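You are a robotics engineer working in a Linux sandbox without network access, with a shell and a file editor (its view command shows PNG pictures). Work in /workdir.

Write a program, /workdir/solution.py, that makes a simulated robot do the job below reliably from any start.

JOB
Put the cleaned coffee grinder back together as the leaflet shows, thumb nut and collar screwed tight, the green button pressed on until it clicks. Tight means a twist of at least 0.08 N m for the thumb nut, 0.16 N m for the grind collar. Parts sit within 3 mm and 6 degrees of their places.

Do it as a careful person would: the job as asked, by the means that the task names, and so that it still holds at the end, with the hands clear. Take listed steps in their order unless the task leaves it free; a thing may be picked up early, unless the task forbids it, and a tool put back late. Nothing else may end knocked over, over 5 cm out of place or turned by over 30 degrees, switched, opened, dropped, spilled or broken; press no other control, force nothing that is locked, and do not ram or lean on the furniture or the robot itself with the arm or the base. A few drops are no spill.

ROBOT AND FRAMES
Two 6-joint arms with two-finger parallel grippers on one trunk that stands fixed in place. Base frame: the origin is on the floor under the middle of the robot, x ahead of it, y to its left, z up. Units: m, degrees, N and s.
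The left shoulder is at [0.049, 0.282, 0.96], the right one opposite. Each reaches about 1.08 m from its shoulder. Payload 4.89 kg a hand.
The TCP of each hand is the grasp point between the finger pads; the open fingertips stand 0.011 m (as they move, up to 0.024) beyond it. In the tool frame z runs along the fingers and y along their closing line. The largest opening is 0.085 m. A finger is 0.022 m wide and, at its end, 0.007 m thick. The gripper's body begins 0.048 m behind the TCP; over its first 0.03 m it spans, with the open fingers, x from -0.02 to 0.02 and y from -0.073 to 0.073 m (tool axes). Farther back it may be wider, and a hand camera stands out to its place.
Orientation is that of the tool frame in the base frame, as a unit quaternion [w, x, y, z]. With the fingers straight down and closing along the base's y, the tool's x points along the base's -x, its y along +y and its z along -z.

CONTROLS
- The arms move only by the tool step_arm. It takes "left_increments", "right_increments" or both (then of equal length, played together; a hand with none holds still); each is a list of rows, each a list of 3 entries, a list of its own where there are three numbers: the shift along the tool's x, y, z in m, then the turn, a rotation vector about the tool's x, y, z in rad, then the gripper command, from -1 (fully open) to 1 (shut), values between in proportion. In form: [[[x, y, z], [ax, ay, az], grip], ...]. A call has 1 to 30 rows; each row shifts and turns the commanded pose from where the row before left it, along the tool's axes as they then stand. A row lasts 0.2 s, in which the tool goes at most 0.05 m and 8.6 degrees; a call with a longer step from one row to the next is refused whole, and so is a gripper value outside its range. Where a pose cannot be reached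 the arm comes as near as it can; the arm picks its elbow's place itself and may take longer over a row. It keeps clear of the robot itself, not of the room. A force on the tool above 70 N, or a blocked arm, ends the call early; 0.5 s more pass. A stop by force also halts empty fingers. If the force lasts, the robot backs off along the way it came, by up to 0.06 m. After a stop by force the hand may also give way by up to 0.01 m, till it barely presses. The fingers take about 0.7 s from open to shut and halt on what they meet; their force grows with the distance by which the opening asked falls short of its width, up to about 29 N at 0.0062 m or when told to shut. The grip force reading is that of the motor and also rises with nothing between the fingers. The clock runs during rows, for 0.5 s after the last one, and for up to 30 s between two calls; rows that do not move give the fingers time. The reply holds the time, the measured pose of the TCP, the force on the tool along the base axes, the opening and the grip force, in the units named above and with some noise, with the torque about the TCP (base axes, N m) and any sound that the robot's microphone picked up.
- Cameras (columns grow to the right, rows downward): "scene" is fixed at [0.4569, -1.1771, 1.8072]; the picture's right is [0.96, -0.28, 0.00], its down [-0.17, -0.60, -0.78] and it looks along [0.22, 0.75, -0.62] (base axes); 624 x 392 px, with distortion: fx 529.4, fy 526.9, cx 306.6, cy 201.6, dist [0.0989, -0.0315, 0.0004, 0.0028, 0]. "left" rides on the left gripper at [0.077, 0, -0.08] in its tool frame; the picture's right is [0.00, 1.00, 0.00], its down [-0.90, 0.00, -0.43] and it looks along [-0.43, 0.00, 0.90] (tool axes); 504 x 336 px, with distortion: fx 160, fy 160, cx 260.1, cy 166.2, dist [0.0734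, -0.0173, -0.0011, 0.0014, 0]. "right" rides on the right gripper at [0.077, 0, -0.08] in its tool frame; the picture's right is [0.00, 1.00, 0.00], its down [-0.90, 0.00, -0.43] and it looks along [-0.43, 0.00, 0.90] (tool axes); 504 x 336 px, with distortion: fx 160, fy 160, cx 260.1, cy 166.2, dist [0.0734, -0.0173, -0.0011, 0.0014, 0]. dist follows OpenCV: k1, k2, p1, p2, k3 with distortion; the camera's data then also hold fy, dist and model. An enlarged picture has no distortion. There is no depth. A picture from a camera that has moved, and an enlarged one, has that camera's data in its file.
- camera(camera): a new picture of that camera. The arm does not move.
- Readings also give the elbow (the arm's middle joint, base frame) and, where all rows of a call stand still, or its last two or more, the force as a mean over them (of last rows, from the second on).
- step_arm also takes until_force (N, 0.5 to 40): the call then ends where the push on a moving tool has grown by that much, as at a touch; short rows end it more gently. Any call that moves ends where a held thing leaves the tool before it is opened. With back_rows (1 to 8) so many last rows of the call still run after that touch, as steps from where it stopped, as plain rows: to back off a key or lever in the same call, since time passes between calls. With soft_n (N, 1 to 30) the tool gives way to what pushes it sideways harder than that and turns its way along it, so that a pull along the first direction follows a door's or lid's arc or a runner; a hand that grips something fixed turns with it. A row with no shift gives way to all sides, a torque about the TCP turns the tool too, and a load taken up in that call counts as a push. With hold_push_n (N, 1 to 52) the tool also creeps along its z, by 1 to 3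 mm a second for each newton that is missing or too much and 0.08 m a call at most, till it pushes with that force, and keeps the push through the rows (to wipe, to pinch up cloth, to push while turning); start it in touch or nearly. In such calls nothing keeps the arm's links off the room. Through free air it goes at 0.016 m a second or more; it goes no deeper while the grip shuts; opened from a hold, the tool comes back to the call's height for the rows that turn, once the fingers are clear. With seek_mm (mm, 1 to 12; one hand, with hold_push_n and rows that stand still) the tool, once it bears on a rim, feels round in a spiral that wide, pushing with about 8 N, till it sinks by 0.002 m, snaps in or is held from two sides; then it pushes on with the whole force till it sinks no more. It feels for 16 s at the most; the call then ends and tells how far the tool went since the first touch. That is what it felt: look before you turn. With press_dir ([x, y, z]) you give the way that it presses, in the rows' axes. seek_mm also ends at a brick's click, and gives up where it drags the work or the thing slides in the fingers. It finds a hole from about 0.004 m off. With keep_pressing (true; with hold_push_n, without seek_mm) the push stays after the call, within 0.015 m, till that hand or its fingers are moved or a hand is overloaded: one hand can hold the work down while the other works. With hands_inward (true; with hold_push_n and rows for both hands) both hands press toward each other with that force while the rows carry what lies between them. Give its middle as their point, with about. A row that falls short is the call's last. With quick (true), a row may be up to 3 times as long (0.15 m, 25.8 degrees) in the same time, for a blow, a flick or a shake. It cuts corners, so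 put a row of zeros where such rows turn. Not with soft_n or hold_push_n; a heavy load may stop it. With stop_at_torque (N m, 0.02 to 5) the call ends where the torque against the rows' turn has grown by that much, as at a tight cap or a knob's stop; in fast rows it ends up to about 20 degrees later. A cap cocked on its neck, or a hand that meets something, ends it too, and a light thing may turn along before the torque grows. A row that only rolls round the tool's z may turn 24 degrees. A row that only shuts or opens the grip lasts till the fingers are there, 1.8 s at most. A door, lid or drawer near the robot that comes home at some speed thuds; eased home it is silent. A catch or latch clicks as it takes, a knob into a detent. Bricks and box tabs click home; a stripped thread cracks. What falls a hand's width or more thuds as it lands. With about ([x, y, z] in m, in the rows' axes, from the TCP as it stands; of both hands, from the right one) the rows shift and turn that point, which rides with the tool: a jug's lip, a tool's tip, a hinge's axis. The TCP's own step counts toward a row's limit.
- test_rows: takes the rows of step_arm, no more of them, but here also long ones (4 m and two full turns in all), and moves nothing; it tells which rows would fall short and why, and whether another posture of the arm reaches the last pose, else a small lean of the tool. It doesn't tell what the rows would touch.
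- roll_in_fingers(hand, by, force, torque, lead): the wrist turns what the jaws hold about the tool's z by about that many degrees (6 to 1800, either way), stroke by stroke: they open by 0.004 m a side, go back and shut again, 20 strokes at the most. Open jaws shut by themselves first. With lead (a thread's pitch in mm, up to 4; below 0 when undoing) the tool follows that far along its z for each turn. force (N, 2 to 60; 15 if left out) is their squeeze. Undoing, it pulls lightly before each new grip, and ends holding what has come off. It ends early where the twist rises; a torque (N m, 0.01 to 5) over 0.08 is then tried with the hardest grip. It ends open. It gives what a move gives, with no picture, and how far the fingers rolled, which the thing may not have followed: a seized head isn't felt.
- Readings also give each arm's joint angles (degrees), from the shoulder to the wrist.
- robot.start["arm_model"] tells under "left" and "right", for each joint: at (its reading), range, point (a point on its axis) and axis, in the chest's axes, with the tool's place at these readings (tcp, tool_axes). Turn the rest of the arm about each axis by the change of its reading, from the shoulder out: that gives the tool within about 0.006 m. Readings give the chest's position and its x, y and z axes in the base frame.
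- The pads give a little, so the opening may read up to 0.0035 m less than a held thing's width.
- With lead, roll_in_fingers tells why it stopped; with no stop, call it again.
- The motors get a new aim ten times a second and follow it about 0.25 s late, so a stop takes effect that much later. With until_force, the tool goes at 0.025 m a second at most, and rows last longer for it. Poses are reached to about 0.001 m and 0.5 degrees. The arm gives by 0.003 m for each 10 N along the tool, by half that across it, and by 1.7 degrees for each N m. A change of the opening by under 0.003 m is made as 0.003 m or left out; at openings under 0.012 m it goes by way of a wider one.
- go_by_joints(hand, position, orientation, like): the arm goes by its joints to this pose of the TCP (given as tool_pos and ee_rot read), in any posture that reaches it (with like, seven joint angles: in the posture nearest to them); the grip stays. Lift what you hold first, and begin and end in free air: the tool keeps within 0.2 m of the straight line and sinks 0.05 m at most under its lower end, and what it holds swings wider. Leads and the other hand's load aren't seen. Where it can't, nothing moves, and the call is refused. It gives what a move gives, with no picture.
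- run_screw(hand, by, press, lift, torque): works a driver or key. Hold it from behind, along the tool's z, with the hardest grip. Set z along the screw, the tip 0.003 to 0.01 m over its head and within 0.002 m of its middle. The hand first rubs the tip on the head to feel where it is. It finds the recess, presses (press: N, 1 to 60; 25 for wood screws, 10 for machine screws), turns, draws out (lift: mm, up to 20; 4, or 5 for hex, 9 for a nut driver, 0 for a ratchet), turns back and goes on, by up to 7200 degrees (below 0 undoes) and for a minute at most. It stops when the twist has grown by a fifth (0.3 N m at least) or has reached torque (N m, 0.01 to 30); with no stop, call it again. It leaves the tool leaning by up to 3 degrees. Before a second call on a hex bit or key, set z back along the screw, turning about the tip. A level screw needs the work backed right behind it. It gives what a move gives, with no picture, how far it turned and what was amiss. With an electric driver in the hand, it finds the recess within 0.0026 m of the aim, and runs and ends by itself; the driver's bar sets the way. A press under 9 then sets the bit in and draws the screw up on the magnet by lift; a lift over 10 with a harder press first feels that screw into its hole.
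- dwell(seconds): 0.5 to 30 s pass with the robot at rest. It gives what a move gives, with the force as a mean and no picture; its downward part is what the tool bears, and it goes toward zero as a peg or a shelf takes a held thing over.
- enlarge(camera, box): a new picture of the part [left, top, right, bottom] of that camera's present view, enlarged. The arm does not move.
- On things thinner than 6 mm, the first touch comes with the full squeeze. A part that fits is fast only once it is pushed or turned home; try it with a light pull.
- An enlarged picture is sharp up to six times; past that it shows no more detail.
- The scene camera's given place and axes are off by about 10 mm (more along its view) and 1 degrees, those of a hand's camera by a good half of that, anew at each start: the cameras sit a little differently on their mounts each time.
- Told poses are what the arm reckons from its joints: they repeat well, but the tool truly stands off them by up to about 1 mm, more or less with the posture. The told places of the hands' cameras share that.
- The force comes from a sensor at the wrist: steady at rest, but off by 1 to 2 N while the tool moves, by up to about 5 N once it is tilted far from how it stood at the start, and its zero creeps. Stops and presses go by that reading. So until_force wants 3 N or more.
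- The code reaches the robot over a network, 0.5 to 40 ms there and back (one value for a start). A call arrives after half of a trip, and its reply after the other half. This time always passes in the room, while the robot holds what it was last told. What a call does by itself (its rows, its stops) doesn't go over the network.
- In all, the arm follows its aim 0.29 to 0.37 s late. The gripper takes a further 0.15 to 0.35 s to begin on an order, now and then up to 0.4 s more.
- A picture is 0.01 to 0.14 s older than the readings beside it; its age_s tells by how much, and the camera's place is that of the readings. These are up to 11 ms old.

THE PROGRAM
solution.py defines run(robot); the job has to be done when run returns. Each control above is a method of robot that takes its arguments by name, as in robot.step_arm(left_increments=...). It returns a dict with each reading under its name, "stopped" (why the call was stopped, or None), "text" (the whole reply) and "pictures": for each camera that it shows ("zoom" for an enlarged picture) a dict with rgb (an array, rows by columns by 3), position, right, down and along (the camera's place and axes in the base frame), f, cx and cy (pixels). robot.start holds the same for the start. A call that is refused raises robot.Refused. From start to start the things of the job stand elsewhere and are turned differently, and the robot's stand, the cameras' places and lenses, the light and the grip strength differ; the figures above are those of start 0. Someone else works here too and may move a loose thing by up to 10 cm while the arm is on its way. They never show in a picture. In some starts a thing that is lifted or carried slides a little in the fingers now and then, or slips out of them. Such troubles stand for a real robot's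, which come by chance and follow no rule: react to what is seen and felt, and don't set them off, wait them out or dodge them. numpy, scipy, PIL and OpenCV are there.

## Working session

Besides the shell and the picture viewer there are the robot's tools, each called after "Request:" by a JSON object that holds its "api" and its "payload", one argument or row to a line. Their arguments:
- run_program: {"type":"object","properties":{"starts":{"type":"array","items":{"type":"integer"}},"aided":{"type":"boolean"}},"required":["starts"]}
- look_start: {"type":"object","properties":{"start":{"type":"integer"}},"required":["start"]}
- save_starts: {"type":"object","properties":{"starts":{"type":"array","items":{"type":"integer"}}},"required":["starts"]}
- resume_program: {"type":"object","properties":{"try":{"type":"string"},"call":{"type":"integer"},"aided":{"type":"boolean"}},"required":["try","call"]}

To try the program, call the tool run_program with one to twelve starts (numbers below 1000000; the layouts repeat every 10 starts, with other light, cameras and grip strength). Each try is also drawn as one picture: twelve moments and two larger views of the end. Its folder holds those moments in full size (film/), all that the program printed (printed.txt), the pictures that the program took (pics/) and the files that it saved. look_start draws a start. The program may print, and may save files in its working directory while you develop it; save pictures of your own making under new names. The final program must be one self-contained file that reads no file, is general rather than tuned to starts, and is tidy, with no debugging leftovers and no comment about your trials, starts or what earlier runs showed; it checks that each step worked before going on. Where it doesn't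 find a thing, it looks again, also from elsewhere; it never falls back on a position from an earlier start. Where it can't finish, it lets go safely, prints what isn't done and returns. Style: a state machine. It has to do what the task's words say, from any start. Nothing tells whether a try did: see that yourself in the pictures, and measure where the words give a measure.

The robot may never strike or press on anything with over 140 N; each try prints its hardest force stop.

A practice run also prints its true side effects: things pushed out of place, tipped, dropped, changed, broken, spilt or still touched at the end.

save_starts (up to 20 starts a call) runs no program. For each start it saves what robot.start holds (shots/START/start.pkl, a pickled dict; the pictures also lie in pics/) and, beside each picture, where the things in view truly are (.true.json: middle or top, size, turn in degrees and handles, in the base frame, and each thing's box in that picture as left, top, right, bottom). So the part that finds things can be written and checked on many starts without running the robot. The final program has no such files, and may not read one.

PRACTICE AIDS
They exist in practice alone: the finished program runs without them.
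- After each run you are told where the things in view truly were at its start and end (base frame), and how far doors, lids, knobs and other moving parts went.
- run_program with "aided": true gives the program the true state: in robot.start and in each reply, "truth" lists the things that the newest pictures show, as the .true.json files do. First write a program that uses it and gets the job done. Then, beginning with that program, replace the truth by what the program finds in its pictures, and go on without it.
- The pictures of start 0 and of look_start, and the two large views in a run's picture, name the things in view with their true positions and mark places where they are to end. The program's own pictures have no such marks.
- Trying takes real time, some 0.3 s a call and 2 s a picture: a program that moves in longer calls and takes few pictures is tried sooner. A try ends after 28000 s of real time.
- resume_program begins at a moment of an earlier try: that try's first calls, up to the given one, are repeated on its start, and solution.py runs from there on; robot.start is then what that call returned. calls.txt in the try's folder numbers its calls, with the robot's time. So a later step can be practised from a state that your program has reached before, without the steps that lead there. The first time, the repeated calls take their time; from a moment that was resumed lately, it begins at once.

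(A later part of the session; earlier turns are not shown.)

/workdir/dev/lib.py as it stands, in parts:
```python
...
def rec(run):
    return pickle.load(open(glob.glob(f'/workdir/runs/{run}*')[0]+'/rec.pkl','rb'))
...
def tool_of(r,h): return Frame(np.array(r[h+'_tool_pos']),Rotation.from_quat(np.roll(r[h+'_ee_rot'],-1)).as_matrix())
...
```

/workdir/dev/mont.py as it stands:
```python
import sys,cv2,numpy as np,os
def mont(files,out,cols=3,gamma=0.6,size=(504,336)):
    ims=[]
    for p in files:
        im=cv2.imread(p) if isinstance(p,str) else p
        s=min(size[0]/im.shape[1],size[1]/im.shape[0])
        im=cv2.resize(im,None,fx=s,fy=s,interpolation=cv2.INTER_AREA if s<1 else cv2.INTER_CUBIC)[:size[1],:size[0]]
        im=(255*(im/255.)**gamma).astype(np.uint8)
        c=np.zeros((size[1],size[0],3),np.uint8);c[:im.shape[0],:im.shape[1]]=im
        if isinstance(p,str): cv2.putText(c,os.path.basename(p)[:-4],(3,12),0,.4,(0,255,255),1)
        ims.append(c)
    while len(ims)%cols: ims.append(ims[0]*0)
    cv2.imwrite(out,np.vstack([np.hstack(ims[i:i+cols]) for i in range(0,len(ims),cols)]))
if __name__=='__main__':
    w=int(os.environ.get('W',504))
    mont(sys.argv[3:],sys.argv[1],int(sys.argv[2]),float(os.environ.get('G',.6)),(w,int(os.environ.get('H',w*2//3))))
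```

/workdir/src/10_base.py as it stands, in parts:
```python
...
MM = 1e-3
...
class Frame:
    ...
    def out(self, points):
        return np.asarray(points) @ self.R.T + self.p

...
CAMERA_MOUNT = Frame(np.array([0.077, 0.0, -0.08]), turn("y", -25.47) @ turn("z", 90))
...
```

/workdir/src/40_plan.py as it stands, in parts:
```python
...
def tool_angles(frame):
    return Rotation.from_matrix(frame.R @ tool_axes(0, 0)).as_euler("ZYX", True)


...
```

Request:
{"api": "run_program", "payload": {
  "starts": [81,83,85,87],
  "aided": true
}}

```text
start 81: the program ran to its end; ended at 184 s after 124 calls; force stops 0; side effects: none; picture: runs/040_start81/film.png
truly, at the start (base frame, m): grinder body middle [0.789, -0.059, 0.917], turned -92.0 degrees; paddle wheel middle [0.82, 0.122, 0.828], turned -105.0 degrees; cone burr middle [0.684, 0.214, 0.831], turned 55.0 degrees; ring burr middle [0.744, 0.42, 0.835], turned 85.0 degrees; gasket middle [0.901, 0.197, 0.827], turned -33.0 degrees; bean hopper middle [0.731, -0.256, 0.864], turned 176.0 degrees; finger guard middle [0.996, 0.195, 0.849], turned 63.0 degrees; hopper lid middle [0.705, -0.476, 0.836], turned 166.0 degrees; grounds cup middle [0.964, 0.103, 0.857], turned -73.0 degrees; thumb nut middle [0.765, -0.368, 0.829], turned 34.0 degrees; grind collar middle [0.77, 0.286, 0.847], turned -44.0 degrees; start button middle [0.863, 0.32, 0.829], turned -4.0 degrees
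truly, at the end (base frame, m): grinder body middle [0.789, -0.059, 0.917], turned -92.0 degrees; paddle wheel middle [0.82, 0.122, 0.828], turned -105.0 degrees; cone burr middle [0.684, 0.214, 0.831], turned 55.0 degrees; ring burr middle [0.744, 0.42, 0.835], turned 85.0 degrees; gasket middle [0.901, 0.197, 0.827], turned -33.0 degrees; bean hopper middle [0.731, -0.256, 0.864], turned 176.0 degrees; finger guard middle [0.996, 0.195, 0.849], turned 63.0 degrees; hopper lid middle [0.705, -0.476, 0.836], turned 166.0 degrees; grounds cup middle [0.964, 0.103, 0.857], turned -73.0 degrees; thumb nut middle [0.765, -0.368, 0.829], turned 34.0 degrees; grind collar middle [0.771, 0.229, 0.847], turned -41.0 degrees; start button middle [0.698, 0.127, 0.829], turned -16.0 degrees
truly, parts that move: top workshop drawer slides from 0 (shut) to 306 (open) mm: 0 at the start, 0 to 0 on the way, 0 at the end; top plan drawer slides from 0 (shut) to 306 (open) mm: 0 at the start, 0 to 0 on the way, 0 at the end; third workshop drawer slides from 0 (shut) to 306 (open) mm: 0 at the start, 0 to 0 on the way, 0 at the end; third plan drawer slides from 0 (shut) to 306 (open) mm: 0 at the start, 0 to 0 on the way, 0 at the end
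last finish:green button calls 124 time 183.6 cpu 49

start 83: the program ran to its end; ended at 2300 s after 1393 calls; force stops 0; side effects: none; picture: runs/040_start83/film.png
truly, at the start (base frame, m): grinder body middle [0.736, -0.102, 0.917], turned -98.0 degrees; paddle wheel middle [0.943, -0.124, 0.828], turned -55.0 degrees; cone burr middle [0.801, 0.029, 0.831], turned -63.0 degrees; ring burr middle [0.92, 0.197, 0.835], turned 102.0 degrees; gasket middle [0.77, 0.264, 0.827], turned -87.0 degrees; bean hopper middle [0.674, -0.278, 0.864], turned -85.0 degrees; finger guard middle [0.936, 0.083, 0.849], turned 27.0 degrees; hopper lid middle [0.62, -0.617, 0.836], turned 76.0 degrees; grounds cup middle [0.905, 0.333, 0.857], turned -126.0 degrees; thumb nut middle [0.626, -0.383, 0.829], turned 29.0 degrees; grind collar middle [0.652, 0.098, 0.847], turned -73.0 degrees; start button middle [0.727, 0.167, 0.829], turned 28.0 degrees; leaflet middle [0.859, -0.486, 0.955], turned -97.0 degrees
truly, at the end (base frame, m): grinder body middle [0.736, -0.102, 0.917], turned -98.0 degrees; bean hopper middle [0.776, -0.108, 1.054], turned -85.0 degrees; finger guard middle [0.958, -0.113, 0.842], turned 14.0 degrees; hopper lid middle [0.62, -0.617, 0.836], turned 76.0 degrees; grounds cup middle [0.69, -0.096, 0.871], turned -132.0 degrees; grind collar middle [0.775, -0.108, 0.997], turned -72.0 degrees; start button middle [0.649, -0.143, 0.844], turned 27.0 degrees
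truly, parts that move: top workshop drawer slides from 0 (shut) to 306 (open) mm: 0 at the start, 0 to 0 on the way, 0 at the end; top plan drawer slides from 0 (shut) to 306 (open) mm: 0 at the start, 0 to 0 on the way, 0 at the end; third workshop drawer slides from 0 (shut) to 306 (open) mm: 0 at the start, 0 to 0 on the way, 0 at the end; third plan drawer slides from 0 (shut) to 306 (open) mm: 0 at the start, 0 to 0 on the way, 0 at the end; top guest drawer slides from 0 (shut) to 306 (open) mm: 0 at the start, 0 to 0 on the way, 0 at the end; third guest drawer slides from 0 (shut) to 306 (open) mm: 0 at the start, 0 to 0 on the way, 0 at the end
last finish:finger guard calls 1393 time 2299.6 cpu 558

start 85: the program ran to its end; ended at 583 s after 564 calls; force stops 0; side effects: none; picture: runs/040_start85/film.png
truly, at the start (base frame, m): grinder body middle [0.795, -0.242, 0.917], turned 82.0 degrees; paddle wheel middle [0.843, 0.035, 0.828], turned 123.0 degrees; cone burr middle [0.806, 0.219, 0.831], turned 40.0 degrees; ring burr middle [0.823, -0.085, 0.835], turned 165.0 degrees; gasket middle [1.014, -0.001, 0.827], turned -164.0 degrees; bean hopper middle [0.677, -0.461, 0.864], turned 69.0 degrees; finger guard middle [0.727, 0.148, 0.849], turned 75.0 degrees; hopper lid middle [0.627, -0.635, 0.836], turned 177.0 degrees; grounds cup middle [0.907, -0.099, 0.857], turned 96.0 degrees; thumb nut middle [0.662, -0.198, 0.829], turned -79.0 degrees; grind collar middle [0.984, 0.194, 0.847], turned -129.0 degrees; start button middle [0.846, -0.033, 0.829], turned -164.0 degrees; leaflet middle [0.848, -0.613, 0.955], turned -104.0 degrees
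truly, at the end (base frame, m): grinder body middle [0.795, -0.242, 0.917], turned 82.0 degrees; paddle wheel middle [0.843, 0.035, 0.828], turned 123.0 degrees; cone burr middle [0.806, 0.219, 0.831], turned 40.0 degrees; ring burr middle [0.823, -0.085, 0.835], turned 165.0 degrees; gasket middle [1.014, -0.001, 0.827], turned -164.0 degrees; bean hopper middle [0.677, -0.461, 0.864], turned 69.0 degrees; finger guard middle [0.727, 0.148, 0.849], turned 75.0 degrees; hopper lid middle [0.627, -0.635, 0.836], turned 177.0 degrees; grounds cup middle [0.907, -0.099, 0.857], turned 96.0 degrees; thumb nut middle [0.662, -0.198, 0.829], turned -79.0 degrees; grind collar middle [0.984, 0.194, 0.847], turned -129.0 degrees; start button middle [0.825, -0.083, 0.833], turned 157.0 degrees
truly, parts that move: top plan drawer slides from 0 (shut) to 306 (open) mm: 0 at the start, 0 to 0 on the way, 0 at the end; top workshop drawer slides from 0 (shut) to 306 (open) mm: 0 at the start, 0 to 0 on the way, 0 at the end; third plan drawer slides from 0 (shut) to 306 (open) mm: 0 at the start, 0 to 0 on the way, 0 at the end; third workshop drawer slides from 0 (shut) to 306 (open) mm: 0 at the start, 0 to 0 on the way, 0 at the end; top service drawer slides from 0 (shut) to 264 (open) mm: 0 at the start, 0 to 0 on the way, 0 at the end; third service drawer slides from 0 (shut) to 264 (open) mm: 0 at the start, 0 to 0 on the way, 0 at the end
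last finish:green button calls 564 time 583.0 cpu 427

start 87: the program ran to its end; ended at 607 s after 570 calls; force stops 0; side effects: grinder key on the floor; picture: runs/040_start87/film.png
truly, at the start (base frame, m): grinder body middle [0.818, -0.096, 0.917], turned -81.0 degrees; paddle wheel middle [0.744, 0.236, 0.828], turned -22.0 degrees; cone burr middle [0.714, 0.014, 0.831], turned 72.0 degrees; ring burr middle [0.78, 0.114, 0.835], turned -18.0 degrees; gasket middle [1.005, 0.001, 0.827], turned 114.0 degrees; bean hopper middle [0.758, -0.268, 0.864], turned -18.0 degrees; finger guard middle [0.902, 0.344, 0.849], turned -34.0 degrees; hopper lid middle [0.836, -0.596, 0.836], turned -16.0 degrees; grounds cup middle [0.959, 0.13, 0.857], turned 103.0 degrees; thumb nut middle [0.819, -0.395, 0.829], turned -174.0 degrees; grind collar middle [0.749, 0.347, 0.847], turned -131.0 degrees; start button middle [0.719, 0.167, 0.829], turned 24.0 degrees
truly, at the end (base frame, m): grinder body middle [0.818, -0.096, 0.917], turned -81.0 degrees; paddle wheel middle [0.744, 0.236, 0.828], turned -22.0 degrees; cone burr middle [0.714, 0.014, 0.831], turned 72.0 degrees; ring burr middle [0.78, 0.114, 0.835], turned -18.0 degrees; gasket middle [1.005, 0.001, 0.827], turned 114.0 degrees; bean hopper middle [0.758, -0.268, 0.864], turned -18.0 degrees; finger guard middle [0.902, 0.344, 0.849], turned -34.0 degrees; hopper lid middle [0.836, -0.596, 0.836], turned -16.0 degrees; grounds cup middle [0.959, 0.13, 0.857], turned 103.0 degrees; thumb nut middle [0.819, -0.395, 0.829], turned -174.0 degrees; grind collar middle [0.749, 0.347, 0.847], turned -131.0 degrees
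truly, parts that move: top workshop drawer slides from 0 (shut) to 306 (open) mm: 0 at the start, 0 to 0 on the way, 0 at the end; top plan drawer slides from 0 (shut) to 306 (open) mm: 0 at the start, 0 to 0 on the way, 0 at the end; third workshop drawer slides from 0 (shut) to 306 (open) mm: 0 at the start, 0 to 0 on the way, 0 at the end; third plan drawer slides from 0 (shut) to 306 (open) mm: 0 at the start, 0 to 0 on the way, 0 at the end; top guest drawer slides from 0 (shut) to 306 (open) mm: 0 at the start, 0 to 0 on the way, 0 at the end
last finish:green button calls 570 time 607.4 cpu 442
```

```bash
cd /workdir && for s in 81 85 87; do echo == $s; awk '/DROP/,0' runs/040_start$s/log.txt | grep -v '^ seen [^g]\|^ seen g[^r]\|^ seen gr[^e]\|^grinder' | cut -c1-170 | head -36; done; grep DROP runs/040_start83/log.txt
```

```text
== 81
DROP green button k 2 tilt 180 [0.816, 0.289, 0.829] holding False 0.0
green button: dropped
[39] recover [40] survey grinder scores [np.float64(0.55), np.float64(0.47), np.float64(0.44), np.float64(0.37)] 0.62 [28. -8.  0.]
[48] search  seen hopper lid [ 0.4  -0.66] 0.82
 seen green button [-0.99  0.09] 1.0
missing []
[67] next_part [67] inspect  lies green button 180/0:0.83 0/0:0.48 88/-124:0.45 88/61:0.42 88/62:0.40
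 truly [0.19 1.12 1.67] 180
 lies green button 180/0:0.70 0/0:0.59 88/114:0.31 88/-30:0.24 88/9:0.20
 truly [ 0.   -0.72  1.67] 180
[74] plan ==== green button left [-157.5  -28.     0. ] 22 -152.0 10.15 (array([0.71, 0.11, 0.83]), 88)
[74] approach  seen green button [0.8  1.34] 0.57
[79] grasp  width 0.022 31.1 [-2.7   0.79 -0.14] [-0.37 -0.36  0.58]
[82] carry  way out [ 0.  0. 20.]
[86] set_down  in hand [0.26 0.2  0.68] 0.0 0.57
   [88] stop: row 3 (left hand): touch
green button: something stands on the spot meant for it
[88] recover green button: there is no bare spot for it
[89] recover [90] carry [91] set_down  in hand [-0.62 -0.13  1.2 ] 2.2 0.69
   [93] stop: row 3 (left hand): touch
green button: something stands on the spot meant for it
[93] recover green button: there is no bare spot for it
[94] recover [95] carry [96] set_down  in hand [ 0.01 -0.03 -0.01] 0.0 0.69
   [98] stop: row 3 (left hand): touch
green button: something stands on the spot meant for it
[98] recover green button: there is no bare spot for it
[99] recover [100] carry [101] set_down  in hand [ 0.01  0.04 -0.02] 0.0 0.69
   [103] stop: row 2 (left hand): touch
green button: something stands on the spot meant for it
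[103] recover green button: there is no bare spot for it
[104] recover [105] carry [106] set_down  in hand [-0.   -0.02 -0.  ] 0.0 0.71
   [108] stop: row 2 (left hand): touch
green button: something stands on the spot meant for it
[108] recover green button: there is no bare spot for it
[109] recover [110] carry [111] set_down  in hand [ 0.04  0.06 -0.05] 0.0 0.7
   [113] stop: row 3 (left hand): touch
== 85
DROP green button k 2 tilt 87 [0.825, -0.083, 0.833] holding False 0.0
green button: dropped
[39] recover [40] survey grinder scores [np.float64(0.64), np.float64(0.55), np.float64(0.54), np.float64(0.46)] 0.69 [15. -7.  0.]
[48] search  seen finger guard [0.39 0.21] 1.0
 lies green button 88/-4:0.27 88/-4:0.27 180/0:0.17 88/-174:0.14 0/0:0.10
 lies green button 88/1:0.39 88/-0:0.27 180/0:0.21 88/161:0.17 0/0:0.08
 lies green button 88/89:0.25 88/20:0.23 180/0:0.19 88/-21:0.08 0/0:0.05
 lies green button 88/79:0.22 88/79:0.22 180/0:0.12 0/0:0.06 88/179:0.05
 lies green button 88/65:0.25 88/75:0.22 180/0:0.16 88/173:0.07 0/0:0.06
 lies green button 88/72:0.21 88/33:0.18 180/0:0.12 88/172:0.07 0/0:0.02
 lies green button 180/0:0.24 88/-20:0.17 88/-59:0.15 0/0:0.05 88/102:0.05
 lies green button 88/-54:0.22 88/-54:0.22 180/0:0.18 88/156:0.05 0/0:0.01
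 lies green button 88/-34:0.13 88/-16:0.12 180/0:0.09 88/81:0.06 0/0:0.05
 lies green button 180/0:0.22 88/-23:0.22 88/-18:0.21 88/90:0.08 0/0:0.04
 lies green button 88/-43:0.22 88/-54:0.20 180/0:0.17 0/0:0.09 88/141:0.08
 lies green button 88/-94:0.22 88/-100:0.19 88/2:0.15 180/0:0.10 0/0:0.04
 lies green button 88/-38:0.15 88/-21:0.14 180/0:0.12 0/0:0.02 88/-150:0.01
 lies green button 88/-7:0.23 88/-5:0.22 180/0:0.19 88/98:0.08 0/0:0.03
 lies green button 88/-5:0.15 180/0:0.14 88/97:0.13 88/-10:0.11 0/0:0.03
 lies green button 180/0:0.20 88/13:0.13 88/4:0.13 88/147:0.06 0/0:0.05
 lies green button 88/99:0.03 88/-63:0.02 0/0:0.02 88/-105:0.01 180/0:0.01
 lies green button 88/-26:0.13 88/-30:0.11 180/0:0.09 0/0:0.01 88/-141:0.01
 lies green button 88/85:0.25 180/0:0.10 0/0:0.08 88/126:0.00 88/-42:0.00
 lies green button 180/0:0.14 0/0:0.05 88/-39:0.04 88/147:0.03 88/147:0.03
 lies green button 180/0:0.14 88/33:0.04 88/-150:0.04 88/-150:0.04 0/0:0.03
 lies green button 180/0:0.24 88/-36:0.04 88/150:0.04 88/150:0.04 0/0:0.03
 lies green button 88/4:0.20 180/0:0.14 88/-174:0.11 88/-174:0.11 0/0:0.08
missing ['green button']
[89] search  lies green button 88/-4:0.31 88/-4:0.31 180/0:0.16 0/0:0.09 88/132:0.04
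 lies green button 88/-6:0.29 88/-4:0.27 180/0:0.10 88/177:0.09 0/0:0.07
 lies green button 88/-43:0.18 88/-43:0.18 180/0:0.18 88/71:0.14 0/0:0.14
 lies green button 88/-123:0.23 180/0:0.22 88/13:0.21 88/50:0.19 0/0:0.07
 lies green button 88/-46:0.19 88/-43:0.15 180/0:0.06 88/138:0.04 0/0:0.00
 lies green button 0/0:0.00 88/174:0.00 88/-174:0.00 88/-78:0.00 180/0:0.00
 lies green button 180/0:0.21 88/81:0.13 88/-126:0.12 0/0:0.11 88/-115:0.08
 lies green button 88/-26:0.20 180/0:0.20 88/-40:0.14 0/0:0.10 88/110:0.10
== 87
DROP green button k 2 tilt 90 [0.405, 0.009, 0.011] holding False 0.0
green button: dropped
[41] recover [42] survey grinder scores [np.float64(0.55), np.float64(0.43), np.float64(0.41), np.float64(0.36)] 0.67 [27. -8.  0.]
[50] search  seen hopper lid [ 0.77 -0.45] 0.9
 lies green button 88/84:0.16 88/84:0.16 180/0:0.16 88/-169:0.11 0/0:0.03
 lies green button 88/11:0.15 88/-167:0.13 180/0:0.12 88/-169:0.11 0/0:0.06
 lies green button 88/11:0.16 88/-168:0.12 88/-168:0.11 180/0:0.10 0/0:0.04
 lies green button 180/0:0.20 88/44:0.18 88/-12:0.15 0/0:0.07 88/-93:0.06
 lies green button 180/0:0.26 88/-1:0.15 88/21:0.14 88/-95:0.14 0/0:0.05
 lies green button 88/31:0.21 180/0:0.20 88/5:0.13 0/0:0.02 88/118:0.01
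 lies green button 88/1:0.18 88/2:0.17 180/0:0.15 88/126:0.06 0/0:0.04
 lies green button 180/0:0.17 88/15:0.16 88/6:0.15 88/161:0.13 0/0:0.02
 lies green button 88/-68:0.27 88/-57:0.24 180/0:0.19 88/179:0.02 0/0:-0.00
 lies green button 180/0:0.22 88/4:0.19 88/26:0.13 88/111:0.09 0/0:0.03
 lies green button 88/-43:0.25 180/0:0.14 0/0:0.05 88/75:0.04 88/90:0.04
 lies green button 180/0:0.14 88/2:0.12 88/2:0.12 88/-87:0.08 0/0:0.02
 lies green button 88/52:0.15 88/-75:0.15 180/0:0.14 88/36:0.05 0/0:0.03
 lies green button 88/100:0.22 88/5:0.16 180/0:0.11 88/116:0.11 0/0:0.03
 lies green button 180/0:0.17 0/0:0.02 88/129:0.02 88/129:0.02 88/-45:0.02
 lies green button 88/-21:0.13 88/-21:0.13 180/0:0.12 0/0:0.02 88/-114:0.02
 lies green button 88/43:0.27 88/81:0.16 180/0:0.13 0/0:0.04 88/-91:0.01
 lies green button 88/13:0.18 180/0:0.17 88/100:0.12 0/0:0.05 88/-36:0.03
 lies green button 88/-3:0.13 88/-30:0.12 88/-97:0.06 180/0:0.06 0/0:0.01
 lies green button 88/3:0.13 180/0:0.13 88/5:0.13 88/-125:0.03 0/0:0.02
 lies green button 88/-81:0.26 88/-167:0.26 88/100:0.24 0/0:0.21 180/0:0.17
 lies green button 88/17:0.32 88/18:0.31 88/110:0.17 180/0:0.12 0/0:0.05
 lies green button 88/97:0.26 180/0:0.17 0/0:0.17 88/-84:0.15 88/-84:0.15
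 lies green button 88/-70:0.24 88/-88:0.23 180/0:0.19 88/177:0.15 0/0:0.14
 lies green button 88/3:0.23 88/7:0.16 180/0:0.15 0/0:0.04 88/-174:0.03
missing ['green button']
[93] search  lies green button 88/29:0.31 88/10:0.27 180/0:0.22 88/165:0.15 0/0:0.08
 lies green button 88/30:0.31 88/9:0.23 180/0:0.20 88/-151:0.11 0/0:0.08
 lies green button 180/0:0.22 88/22:0.21 88/4:0.07 0/0:0.03 88/165:0.03
 lies green button 88/-134:0.28 88/48:0.27 0/0:0.10 88/30:0.00 180/0:0.00
 lies green button 88/4:0.36 88/50:0.27 88/-120:0.23 180/0:0.19 0/0:0.01
 lies green button 88/59:0.18 88/56:0.17 180/0:0.15 88/-116:0.04 0/0:0.04
DROP green button k 2 tilt 87 [0.755, 0.076, 0.833] holding False 0.0
DROP grounds cup k 1 tilt 0 [0.9, 0.315, 0.857] holding False 0.0
DROP paddle wheel k 1 tilt 180 [0.974, -0.093, 0.828] holding False 0.0
DROP cone burr k 1 tilt 0 [0.782, 0.018, 0.831] holding False 0.0
DROP thumb nut k 1 tilt 0 [0.632, -0.384, 0.829] holding False 0.0
DROP ring burr k 1 tilt 0 [0.899, 0.178, 0.835] holding False 0.0
DROP gasket k 3 tilt 180 [0.857, 0.234, 0.827] holding False 0.0363
DROP grind collar k 3 tilt 0 [0.695, 0.031, 0.847] holding False 0.0
DROP bean hopper k 2 tilt 0 [0.674, -0.271, 0.864] holding False 0.0
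DROP finger guard k 2 tilt 121 [0.958, -0.113, 0.842] holding False 0.0
```

```bash
cd /workdir && awk '/DROP paddle/,/==== cone/' runs/040_start83/log.txt | grep -v '^ seen\|^grinder' | cut -c1-150 | head -60;  awk '/DROP finger/,0' runs/040_start83/log.txt | grep -v '^ seen\|^grinder' | cut -c1-150 | head -24
```

```text
DROP paddle wheel k 1 tilt 180 [0.974, -0.093, 0.828] holding False 0.0
paddle wheel: dropped
[226] recover [227] survey grinder scores [np.float64(0.59), np.float64(0.53), np.float64(0.52), np.float64(0.46)] 0.63 [15. -7.  0.]
[236] search  seen gasket [-0.13  0.24] 0.98
missing []
[253] next_part [253] inspect  lies paddle wheel 180/0:0.87 0/0:0.40
 truly [-0.06  0.67  0.03] 180
 lies paddle wheel 180/0:0.86 0/0:0.39
 truly [0.19 0.84 0.03] 180
[260] plan ==== paddle wheel left [135.  48.  -0.] 41 132.0 8.8 (array([0.78, 0.13, 0.83]), 180)
[260] approach  seen paddle wheel [-0.34 -0.4 ] 0.98
[265] grasp  width 0.0416 37.7 [1.06 2.69 2.49] [ 0.4  -0.29  0.69]
[268] carry [270] set_down  in hand [-0.43 -0.09  0.27] 0.0 0.47
   [273] stop: row 5 (left hand): touch
[275] next_part [275] inspect  lies paddle wheel 180/0:0.87 0/0:0.41
 truly [0.14 0.57 0.03] 180
 lies paddle wheel 180/0:0.86 0/0:0.40
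 truly [-0.13  0.78  0.03] 180
[284] plan ==== paddle wheel left [67.5 63.  -0. ] 41 117.0 3.08 (array([0.78, 0.13, 0.84]), 72)
[284] approach  seen paddle wheel [ 0.29 -0.1 ] 1.0
[288] grasp  width 0.0403 37.5 [0.83 1.36 4.65] [ 0.8  -0.18  0.89]
[291] carry [292] set_down  in hand [-1.59 -0.8   0.68] 0.0 0.68
   [295] stop: row 5 (left hand): touch
[297] next_part [297] inspect  lies paddle wheel 0/0:0.76 180/0:0.51
 truly [0.31 0.06 0.03] 0
 lies paddle wheel 0/0:0.74 180/0:0.49
 truly [0.19 0.01 0.03] 0
[304] plan ==== paddle wheel right [172.5  10.    0. ] 41 -10 0.08 None
[304] approach  seen paddle wheel [-0.29  0.01] 0.87
[309] grasp    [311] stop: row 6 (right hand): touch
 counter [ 0.5   0.29 -2.98] [ 0.  -0.2  0. ]
 width 0.0416 37.4 [ 0.05  0.12 -0.53] [-0.1   0.29  0.02]
[314] carry [315] align  grinder [ 0.41 -0.79 -0.25] 0.19 0.92
 in hand [-0.35 -0.16 -0.38] 0.0 0.92
[319] seat  down [-0.29 -0.07 16.56] [-0.4 -0.2 -0.9]
[320] release [322] check  sits [-0.03  0.26  1.49] 0.0 0.66 False
    truth xy [0.54 0.51] z [150. 162.] tilt 0 yaw 74 body [0.736, -0.102] -98.0
[323] next_part [323] plan ==== cone burr right [-60.  10.  -0.] 26.5 -10 0.08 None
DROP finger guard k 2 tilt 121 [0.958, -0.113, 0.842] holding False 0.0
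finger guard: dropped
[862] recover [863] survey grinder scores [np.float64(0.37), np.float64(0.34), np.float64(0.32), np.float64(0.28)] 0.39 [15. -7.  0.]
[872] search  seen hopper lid [-0.11 -0.32] 0.85
 lies finger guard 121/-21:0.48 121/-18:0.44 0/0:0.31 121/157:0.17
 lies finger guard 121/149:0.28 121/-105:0.22 0/0:0.19 121/72:0.15
 lies finger guard 121/143:0.19 121/143:0.19 121/-97:0.14 0/0:0.13
 lies finger guard 121/144:0.19 121/81:0.16 0/0:0.14 121/-99:0.12
 lies finger guard 121/66:0.20 121/63:0.15 121/-94:0.14 0/0:0.12
 lies finger guard 121/18:0.31 121/82:0.29 0/0:0.15 121/151:0.14
 lies finger guard 121/133:0.21 121/-92:0.13 121/69:0.12 0/0:0.10
 lies finger guard 121/-105:0.23 0/0:0.23 121/83:0.22 121/74:0.21
 lies finger guard 121/-21:0.44 121/-64:0.36 0/0:0.33 121/167:0.18
 lies finger guard 121/-178:0.17 0/0:0.14 121/-28:0.13 121/-50:0.12
 lies finger guard 121/-31:0.20 121/-31:0.20 121/157:0.17 0/0:0.13
 lies finger guard 121/-89:0.30 121/-92:0.22 121/153:0.16 0/0:0.16
 lies finger guard 121/-28:0.11 121/-27:0.11 0/0:0.10 121/87:0.08
 lies finger guard 121/165:0.10 121/165:0.10 121/-20:0.10 0/0:0.09
 lies finger guard 121/64:0.17 121/174:0.12 121/174:0.11 0/0:0.08
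 lies finger guard 121/-85:0.13 121/-38:0.13 0/0:0.13 121/170:0.10
 lies finger guard 121/-56:0.13 121/105:0.12 121/106:0.11 0/0:0.05
 lies finger guard 121/121:0.17 121/-6:0.08 121/6:0.07 0/0:-0.01
 lies finger guard 121/-68:0.30 121/148:0.14 0/0:0.13 121/-91:0.12
 lies finger guard 121/60:0.27 121/175:0.27 121/49:0.26 0/0:0.21
```

```bash
cd /workdir && sed -n 20,80p dev/lib.py | cut -c1-220; dev/py <<'E'
R=rec('040_start81')
for e in R['log']:
    if 84<=e['n']<=93 and e['call']=='step_arm':
        r=e['reply'];print(e['n'],np.array(r['left_tool_pos'])*1000,r['left_wrist_force'],len(e['args']['left_increments']),r['stopped'] and r['stopped'][:40],[ (t['centre'],t['tilt'],t['foot_top_z']) for t in r.get('truth',[]) if 'button' in t['name']])
E
```

```text
    b=T['grinder body'];R=turn('z',b['yaw']-90);tr['body']=Frame(np.r_[b['centre'][:2],.822]-.04*R[:,0],R)
    b=T['leaflet'];tr['leaflet']=Frame(np.r_[b['centre'][:2],.822],turn('z',b['yaw']-90))
    return V,tr,S
def true_room(s):
    V,tr,S=survey(s,());room=Room(tr['body']);f=f'/workdir/keep/room{s}.pkl'
    if not os.path.exists(f):
        V=survey(s,('full',))[0];L=find_leaflet(V,room.grinder);pickle.dump((L.p,L.R),open(f,'wb'))
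    room.leaflet=Frame(*pickle.load(open(f,'rb')));room.wall=Frame(*pickle.load(open(f'/workdir/keep/wall{s}.pkl','rb')))
    room.loose={p:Frame(tr[k].p,tr[k].R@turn('z',90)) for k,p in zip(NAMES,LEAFLET_ORDER)}
    return room,S
exec(open('/workdir/dev/rec.py').read().split("_RESUME = None")[0].split("class _Rec")[0]+"\ndef _load"+open('/workdir/dev/rec.py').read().split("_RESUME = None")[0].split("def _load")[1])
class Obj: pass
def rec(run):
    return pickle.load(open(glob.glob(f'/workdir/runs/{run}*')[0]+'/rec.pkl','rb'))
def fake_job(R,data):
    rb=Obj();rb.start=R['start'];job=Obj();job.robot=rb;job.arms=[Arm(rb,'left'),Arm(rb,'right')];vars(job).update(_load(data,job));return job
def true_frames(T):
    tr={n:Frame(np.r_[t['centre'][:2],t['foot_top_z'][0]],turn('z',t['yaw'])) for n,t in T.items() if 'foot_top_z' in t}
    if 'start button' in tr: tr['green button']=tr['start button']
    b=T['grinder body'];R=turn('z',b['yaw']-90);tr['body']=Frame(np.r_[b['centre'][:2],.822]-.04*R[:,0],R);return tr
def rview(R,n):
    d=[v for v in R['views'] if v['n']==n][0];cam=Frame(*d['cam']);tool=cam@Frame(*d['mount']).inverse()
    v=View(dict(d['pic'],rgb=cv2.imdecode(d['pic']['rgb'],1)),cam,[hand_solid(tool,d['opening'])]);v.tool=tool;v.job=fake_job(R,d['job']);v.d=d
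    v.truth=true_frames(d['truth']) if d['truth'] else None;return v
def overlay(v,edges,frame,s=1,g=.45):
    return draw(v,v.outline(edges,frame)[0],s,g)
def roommap(room,z=(.008,.03,.1),px=.0025,half=.65):
    X=np.arange(1.15,.5,-px);Y=room.grinder.p[1]+np.arange(half,-half,-px);im=np.full((len(X),len(Y),3),255,np.uint8)
    for k,h in enumerate(z):
        P=grid(X,Y,[room.counter+h]);im[(room.clearance(P,room.solids())<0).reshape(len(X),-1)]=200-70*k
    im[(room.inset(P)<0).reshape(len(X),-1)]=(200,200,255);return im
def saved(run,state,key,k=0):
    R=rec(run);S=[s for s in R['saves'] if s[0]==state and (str(key) in s[1] or key==s[4])][k];job=fake_job(R,S[2])
    for arm,a in zip(job.arms,S[3]): vars(arm).update(_load(a,job))
    return job
def tool_of(r,h): return Frame(np.array(r[h+'_tool_pos']),Rotation.from_quat(np.roll(r[h+'_ee_rot'],-1)).as_matrix())
def trace(run,a,b,name,h):
    for e in rec(run)['log']:
        r=e['reply']
        if a<=e['n']<=b and h+'_tool_pos' in r:
            t=[t for t in r.get('truth') or [] if t['name']==name];T=tool_of(r,h)
            print(e['n'],e['state'][:8],T.p/MM,tool_angles(T).round(),r[h+'_grip_width'],r[h+'_grasp_force'],r[h+'_wrist_force'],*((T.into(t[0]['centre'])/MM,t[0]['tilt'],t[0]['foot_top_z']) if t else ()))
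def views_of(pat,state,last=True):
    """yield (run, view) for the last view of each visit of a state"""
    import re
    for d in sorted(glob.glob(f'/workdir/runs/{pat}')):
        R=pickle.load(open(d+'/rec.pkl','rb'));V=R['views']
        for a,b in zip(V,V[1:]+[None]):
            if re.search(state,a['state']) and not (last and b and b['n']==a['n']+1 and b['state']==a['state']):
                v=rview(R,a['n']);v.tag=f"{d.split('start')[-1]}:{a['n']}";yield v
def label(im,t):
    cv2.putText(im,t,(3,18),0,.6,(0,255,255),1);return im
def show(F,W=300): mont(F,'/tmp/m.png',min(len(F),1520//W),1,(W,W*2//3))
def matched(v,edges,frame,g=.4):
    P,N,C=v.outline(edges,frame);U=v.project(P);o,f=v.find_edges(U,N,C,3);a=draw(v,[],1,g)
    for u,ok in zip(U,f&(abs(o)<1.3)): cv2.circle(a,tuple(np.round(u).astype(int).tolist()),1,(0,255,0) if ok else (0,0,255),-1)
    return a
84 [ 572.6  191.7 1185.8] [-5.8, 1.4, 0.2] 30 None [([0.556, 0.179, 1.175], 91, [1.162, 1.189])]
85 [713.6 116.5 922.5] [-6.1, 0.8, 0.8] 12 None [([0.699, 0.101, 0.913], 88, [0.9, 0.927])]
86 [714.1 116.4 882.2] [-5.7, 1.6, 2.3] 3 None [([0.699, 0.101, 0.873], 88, [0.859, 0.886])]
88 [714.5 116.2 881.8] [-5.8, 0.9, 1.0] 9 stopped in row 3 (left hand): the force  [([0.699, 0.101, 0.872], 89, [0.859, 0.886])]
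89 [714.5 116.1 882.1] [-6.6, 0.8, 2.4] 4 None [([0.699, 0.101, 0.873], 88, [0.859, 0.886])]
90 [714.5 116.1 882.1] [-6.6, 0.9, 2.5] 4 None [([0.699, 0.101, 0.873], 88, [0.859, 0.886])]
91 [714.5 116.1 881.9] [-7.2, 0.5, 4.0] 3 None [([0.699, 0.101, 0.873], 88, [0.859, 0.886])]
93 [715.1 116.3 881.4] [-7.4, 0.4, 4.4] 9 stopped in row 3 (left hand): the force  [([0.7, 0.101, 0.872], 89, [0.859, 0.886])]
```

```bash
cd /workdir && dev/py <<'E'
R=rec('040_start81');last=None
for e in R['log']:
    r=e['reply'];t=[t['centre'] for t in r.get('truth') or [] if 'collar' in t['name']]
    if t and t!=last: print(e['n'],e['state'],t);last=t
for e in R['log']:
    r=e['reply']
    if 85<=e['n']<=124 and e['call']=='step_arm': T=tool_of(r,'left');print(e['n'],T.p/MM,tool_angles(T),T.out(CAMERA_MOUNT.p)/MM,r['left_wrist_force'],r['left_wrist_torque'],r['left_joint angles'])
E
ls runs/040_start81/film | head -20
```

```text
1 calibrate: [[0.77, 0.286, 0.847]]
78 approach:green button [[0.762, 0.222, 0.847]]
86 carry:green button [[0.763, 0.223, 0.847]]
88 set_down:green button [[0.764, 0.223, 0.847]]
89 recover:green button [[0.765, 0.223, 0.847]]
93 set_down:green button [[0.765, 0.224, 0.847]]
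94 recover:green button [[0.765, 0.223, 0.847]]
96 carry:green button [[0.765, 0.224, 0.847]]
98 set_down:green button [[0.766, 0.224, 0.847]]
99 recover:green button [[0.765, 0.224, 0.847]]
104 recover:green button [[0.766, 0.224, 0.847]]
106 carry:green button [[0.766, 0.225, 0.847]]
108 set_down:green button [[0.767, 0.225, 0.847]]
109 recover:green button [[0.768, 0.226, 0.847]]
113 set_down:green button [[0.769, 0.226, 0.847]]
114 recover:green button [[0.769, 0.227, 0.847]]
115 recover:green button [[0.77, 0.227, 0.847]]
119 recover:green button [[0.771, 0.228, 0.847]]
120 give_up:green button [[0.771, 0.229, 0.847]]
85 [713.6 116.5 922.5] [44.97 63.75 -0.3 ] [ 739.97  143.44 1026.94] [-6.1, 0.8, 0.8] [-0.16, -0.42, 0.6] [1.1, 59.2, 0.0, 40.6, 45.3, 49.5, 24.6]
86 [714.1 116.4 882.2] [46.05 63.6   1.04] [741.11 142.33 986.73] [-5.7, 1.6, 2.3] [-0.06, -0.52, 0.6] [1.2, 61.0, 0.0, 43.0, 49.7, 49.8, 25.3]
88 [714.5 116.2 881.8] [46.26 63.32  1.06] [741.08 141.83 986.52] [-5.8, 0.9, 1.0] [-0.14, -0.44, 0.56] [1.2, 60.8, 0.0, 43.3, 50.2, 49.8, 25.7]
89 [714.5 116.1 882.1] [45.74 63.65  1.03] [741.7  141.95 986.6 ] [-6.6, 0.8, 2.4] [-0.01, -0.53, 0.59] [1.2, 61.4, 0.0, 42.3, 49.1, 50.0, 25.1]
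90 [714.5 116.1 882.1] [45.98 63.59  1.12] [741.61 141.9  986.64] [-6.6, 0.9, 2.5] [-0.01, -0.54, 0.62] [1.2, 61.4, 0.0, 42.3, 49.1, 50.0, 25.1]
91 [714.5 116.1 881.9] [44.93 63.64 -0.08] [740.97 142.66 986.41] [-7.2, 0.5, 4.0] [0.1, -0.62, 0.63] [1.2, 61.1, 0.0, 42.9, 49.6, 49.8, 24.9]
93 [715.1 116.3 881.4] [45.24 63.22  0.38] [741.33 142.   986.19] [-7.4, 0.4, 4.4] [0.13, -0.64, 0.64] [1.2, 61.1, 0.0, 42.8, 49.8, 50.0, 25.1]
94 [715.  115.9 881.5] [45.24 63.66  0.41] [741.83 142.14 986.  ] [-6.1, 1.3, 5.3] [0.19, -0.69, 0.6] [1.2, 61.3, 0.0, 42.5, 49.4, 49.8, 25.0]
95 [715.  115.9 881.5] [45.24 63.66  0.41] [741.83 142.14 986.  ] [-6.2, 1.2, 5.1] [0.19, -0.68, 0.62] [1.2, 61.3, 0.0, 42.5, 49.4, 49.8, 25.0]
96 [714.5 116.6 882.3] [45.1  63.95  0.31] [741.67 143.26 986.61] [-6.8, 0.3, 3.4] [0.07, -0.59, 0.6] [1.1, 61.5, 0.0, 42.1, 48.7, 49.8, 24.5]
98 [715.  116.7 882. ] [45.38 63.8   0.55] [742.09 143.05 986.41] [-7.3, 0.1, 3.4] [0.05, -0.57, 0.61] [1.1, 61.4, 0.0, 42.2, 49.0, 49.8, 24.8]
99 [714.4 116.7 882.5] [45.29 64.19  0.53] [742.01 143.53 986.65] [-6.6, 0.2, 4.4] [0.14, -0.63, 0.58] [1.1, 61.6, 0.0, 42.0, 48.4, 49.7, 24.4]
100 [714.4 116.7 882.5] [45.29 64.19  0.53] [742.01 143.53 986.65] [-6.7, 0.3, 4.2] [0.1, -0.61, 0.6] [1.1, 61.6, 0.0, 42.0, 48.4, 49.7, 24.4]
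101 [714.4 116.7 882.8] [44.52 64.27 -0.51] [741.46 144.3  986.89] [-6.7, 0.4, 2.9] [0.03, -0.52, 0.59] [1.1, 61.5, 0.0, 42.2, 48.5, 49.5, 24.0]
103 [714.5 116.6 882.5] [44.75 64.03 -0.34] [741.3  143.83 986.75] [-6.7, 0.7, 2.8] [0.0, -0.52, 0.62] [1.1, 61.3, 0.0, 42.5, 48.9, 49.6, 24.4]
104 [714.9 116.7 882.4] [44.79 63.94 -0.19] [741.71 143.68 986.72] [-6.6, 0.4, 3.4] [0.05, -0.55, 0.61] [1.1, 61.4, 0.0, 42.3, 48.8, 49.6, 24.4]
105 [714.9 116.7 882.4] [44.79 63.94 -0.19] [741.71 143.68 986.72] [-6.5, 0.4, 3.5] [0.07, -0.56, 0.59] [1.1, 61.4, 0.0, 42.3, 48.8, 49.6, 24.4]
106 [715.2 116.9 882.8] [44.85 64.21 -0.17] [742.35 144.25 986.93] [-6.5, 0.8, 2.4] [-0.04, -0.54, 0.64] [1.1, 61.5, 0.0, 42.1, 48.5, 49.6, 24.3]
108 [715.4 116.9 882.6] [45.08 63.97 -0.01] [742.3  143.88 986.9 ] [-7.4, 0.3, 3.4] [0.05, -0.56, 0.64] [1.1, 61.5, 0.0, 42.2, 48.8, 49.6, 24.5]
109 [715.5 116.9 882.8] [45.   64.1  -0.13] [742.48 144.13 987.01] [-6.5, 0.7, 2.7] [-0.01, -0.56, 0.6] [1.1, 61.5, 0.0, 42.1, 48.6, 49.6, 24.3]
110 [715.5 116.9 882.8] [45.   64.1  -0.13] [742.48 144.13 987.01] [-6.4, 0.5, 2.0] [-0.06, -0.5, 0.59] [1.1, 61.5, 0.0, 42.1, 48.6, 49.6, 24.3]
111 [714.8 117.5 883.1] [45.85 64.29  0.93] [742.66 144.33 987.18] [-5.6, 0.7, 2.1] [-0.03, -0.51, 0.5] [1.0, 61.7, 0.0, 41.7, 48.0, 49.7, 24.5]
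113 [715.  117.3 882.2] [46.23 63.65  1.33] [742.28 143.09 986.7 ] [-6.6, 1.1, 0.9] [-0.16, -0.45, 0.65] [1.1, 61.4, 0.0, 42.3, 49.1, 49.9, 25.2]
114 [715.  117.3 882.5] [46.38 63.8   1.48] [742.54 143.21 986.9 ] [-6.5, 1.0, 1.4] [-0.11, -0.46, 0.63] [1.1, 61.5, 0.0, 42.1, 48.8, 49.9, 25.1]
115 [715.  117.4 882.4] [46.05 63.86  1.15] [742.45 143.56 986.76] [-6.1, 0.8, 2.2] [-0.02, -0.53, 0.57] [1.1, 61.5, 0.0, 42.0, 48.7, 49.9, 25.0]
116 [714.7 116.9 882.8] [45.11 64.14  0.24] [742.04 143.87 986.98] [-6.0, 0.9, 2.4] [-0.01, -0.55, 0.58] [1.1, 61.4, 0.0, 42.2, 48.7, 49.7, 24.5]
118 [715.2 117.2 882.1] [45.26 63.58  0.25] [741.77 143.51 986.65] [-6.1, 0.9, 3.1] [0.03, -0.63, 0.57] [1.1, 61.2, 0.0, 42.6, 49.4, 49.8, 25.0]
119 [714.6 116.3 882.3] [45.4  64.17  0.42] [742.02 143.27 986.46] [-6.3, 0.6, 1.3] [-0.11, -0.44, 0.56] [1.1, 61.5, 0.0, 42.2, 48.6, 49.6, 24.5]
120 [715.3 117.1 882. ] [45.27 64.21  0.22] [742.63 144.26 986.14] [-6.3, 1.1, 0.9] [-0.17, -0.44, 0.61] [1.1, 61.7, 0.0, 42.0, 48.4, 49.6, 24.4]
121 [715.7 116.8 881.5] [45.48 64.18  0.35] [743.03 143.9  985.65] [-6.1, 0.8, 0.6] [-0.17, -0.41, 0.57] [1.1, 61.8, 0.0, 41.9, 48.4, 49.6, 24.4]
122 [715.7 116.8 881.4] [45.53 64.27  0.43] [743.2  143.95 985.49] [-6.2, 0.6, 0.5] [-0.18, -0.39, 0.57] [1.1, 61.8, 0.0, 41.8, 48.4, 49.6, 24.4]
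123 [715.6 116.9 921. ] [45.48 64.18  0.35] [ 742.93  144.   1025.15] [-6.0, 0.8, 0.4] [-0.21, -0.37, 0.54] [1.1, 60.1, 0.0, 39.3, 44.2, 49.6, 24.5]
124 [ 481.3  502.7 1197.9] [14.82  0.36 -0.07] [ 407.32  483.23 1278.38] [-0.1, 0.1, 0.0] [-0.03, 0.01, -0.01] [-29.3, -10.6, 0.0, 91.4, 80.5, 89.9, -14.6]
00_0s.png
01_14s.png
02_29s.png
03_49s.png
04_61s.png
05_83s.png
06_101s.png
07_114s.png
08_130s.png
09_153s.png
10_171s.png
11_184s.png
```

```bash
cd /workdir && awk '/DROP finger/,0' runs/040_start83/log.txt | grep -v '^ seen\|^grinder\|^ lies' | cut -c1-150 | head -32; awk '/DROP gasket/,/==== grind/' runs/040_start83/log.txt | grep -v '^ seen\|^grinder' | cut -c1-150 | head -50
```

```text
DROP finger guard k 2 tilt 121 [0.958, -0.113, 0.842] holding False 0.0
finger guard: dropped
[862] recover [863] survey grinder scores [np.float64(0.37), np.float64(0.34), np.float64(0.32), np.float64(0.28)] 0.39 [15. -7.  0.]
[872] search  seen hopper lid [-0.11 -0.32] 0.85
missing ['finger guard']
[907] search  lies finger guard 121/-84:0.27 0/0:0.24 121/-71:0.24 121/47:0.16
missing ['finger guard']
[935] search  seen finger guard [ 4.45 10.53] 0.44
missing []
[963] next_part [963] inspect  lies finger guard 121/24:0.24 121/-112:0.22 0/0:0.20 121/100:0.13
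 truly [-302.22  -41.17   13.98] 121
[967] search  seen finger guard [-0.53  8.01] 0.27
missing ['finger guard']
[1001] next_part [1001] search  seen finger guard [-0.98  0.01] 0.43
missing []
[1016] next_part [1016] inspect  lies finger guard 121/-99:0.44 121/-24:0.40 0/0:0.28 121/21:0.24
 truly [-2.74  1.97 -0.02] 121
 truly [-0.54  1.48 -0.02] 121
[1024] plan finger guard: no hand can take it to its seat
[1024] recover [1024] survey grinder scores [np.float64(0.4), np.float64(0.36), np.float64(0.35), np.float64(0.3)] 0.37 [ 5. -7.  0.]
[1031] search  seen hopper lid [ 0.11 -0.57] 0.85
missing []
[1044] next_part [1044] inspect  lies finger guard 0/0:0.23 121/175:0.19 121/40:0.18 121/51:0.16
 truly [1.55 6.22 7.86] 121
[1048] search  lies finger guard 121/-53:0.38 121/-72:0.24 0/0:0.22 121/164:0.20
missing []
[1067] next_part [1067] inspect  lies finger guard 121/-20:0.16 121/-27:0.15 0/0:0.12 121/174:0.10
 truly [ 30.61 194.35   0.65] 121
[1071] search  seen finger guard [ 4.15 10.99] 0.43
missing []
[1092] next_part [1092] inspect  lies finger guard 0/0:0.31 121/-7:0.24 121/31:0.18 121/172:0.17
 truly [1.14 4.65 8.52] 121
DROP gasket k 3 tilt 180 [0.857, 0.234, 0.827] holding False 0.0363
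gasket: dropped
[596] recover [597] survey grinder scores [np.float64(0.52), np.float64(0.49), np.float64(0.47), np.float64(0.44)] 0.56 [ 5. -7.  0.]
[605] search  seen finger guard [ 0.79 -0.02] 0.97
missing []
[618] next_part [618] inspect  lies gasket 180/0:0.71 0/0:0.59
 truly [-0.28  0.7   0.99] 180
 lies gasket 180/0:0.69 0/0:0.59
 truly [-0.22  0.38  0.99] 180
[625] plan ==== gasket left [-90. -43.   0.] 36 -137.0 3.05 (array([0.72, 0.29, 0.85]), 72)
[625] approach  seen gasket [-0.08 -0.03] 0.77
[629] grasp  width 0.037 4.2 [1.77 1.72 3.74] [-0.1  -0.18  0.43]
[632] carry [634] set_down  in hand [-0.45 -0.74  0.39] 0.0 0.52
   [637] stop: row 4 (left hand): touch
[639] next_part [639] inspect  lies gasket 0/0:0.77 180/0:0.46
 truly [-0.65 -0.19  0.99] 0
 lies gasket 0/0:0.76 180/0:0.41
 truly [-0.45 -0.02  0.99] 0
[645] plan ==== gasket left [105.  20.   0.] 36 -20 0.46 None
[645] approach  seen gasket [ 0.32 -0.13] 0.93
[649] grasp    [651] stop: row 10 (left hand): touch
 counter [-0.32 -0.09 -5.56] [0.9 1.4 1.4]
 width 0.0363 2.5 [1.32 1.4  0.87] [-0.42 -0.39 -0.26]
[654] carry [655] align  grinder [ 0.69 -1.11  0.  ] 0.07 0.67
 in hand [0.12 0.55 0.28] 0.0 0.92
[660] seat  down [ 0.17 -0.67  7.48] [1.3 1.4 0.9]
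[661] release [663] check  sits [ 0.07 -1.53  2.94] 8.3 0.98 False
 grinder [ 0.07  0.98 -0.42] -0.8 0.38
 sits [ 0.02 -1.02  2.13] 7.9 0.82 False
    truth xy [ 0.96 -2.46] z [177. 197.] tilt 8 yaw 126 body [0.736, -0.102] -98.0
[670] nudge    [674] stop: row 9 (left hand): touch
 nudge 1.8353257802685707 [1.3 1.3 2. ]
[676] check  sits [-0.02 -0.07  3.  ] 7.7 0.97 False
 grinder [-0.2  -0.11 -0.47] 0.09 0.38
 sits [-0.14 -0.75  1.97] 7.0 0.89 False
    truth xy [ 0.82 -1.47] z [177. 197.] tilt 7 yaw 126 body [0.736, -0.102] -98.0
[683] nudge    [687] stop: row 9 (left hand): touch
 nudge 1.3353257802684038 [1.1 1.5 1.7]
[689] check  sits [-0.47  0.38  2.42] 6.6 0.97 False
 grinder [ 0.13 -0.06 -0.56] -0.02 0.37
 sits [-0.34 -0.09  1.74] 6.3 0.76 False
    truth xy [-0.17 -1.61] z [178. 196.] tilt 6 yaw 126 body [0.736, -0.102] -98.0
[696] nudge  nudge -0.364674219731409 [1.6 1.1 3.5]
[702] check  sits [-0.47  0.13  0.19] 0.0 0.95 False
    truth xy [-0.31 -0.62] z [179. 190.] tilt 0 yaw 126 body [0.736, -0.102] -98.0
[703] next_part [703] plan ==== grind collar right [0. 0. 0.] 60 0 0.02 None
```

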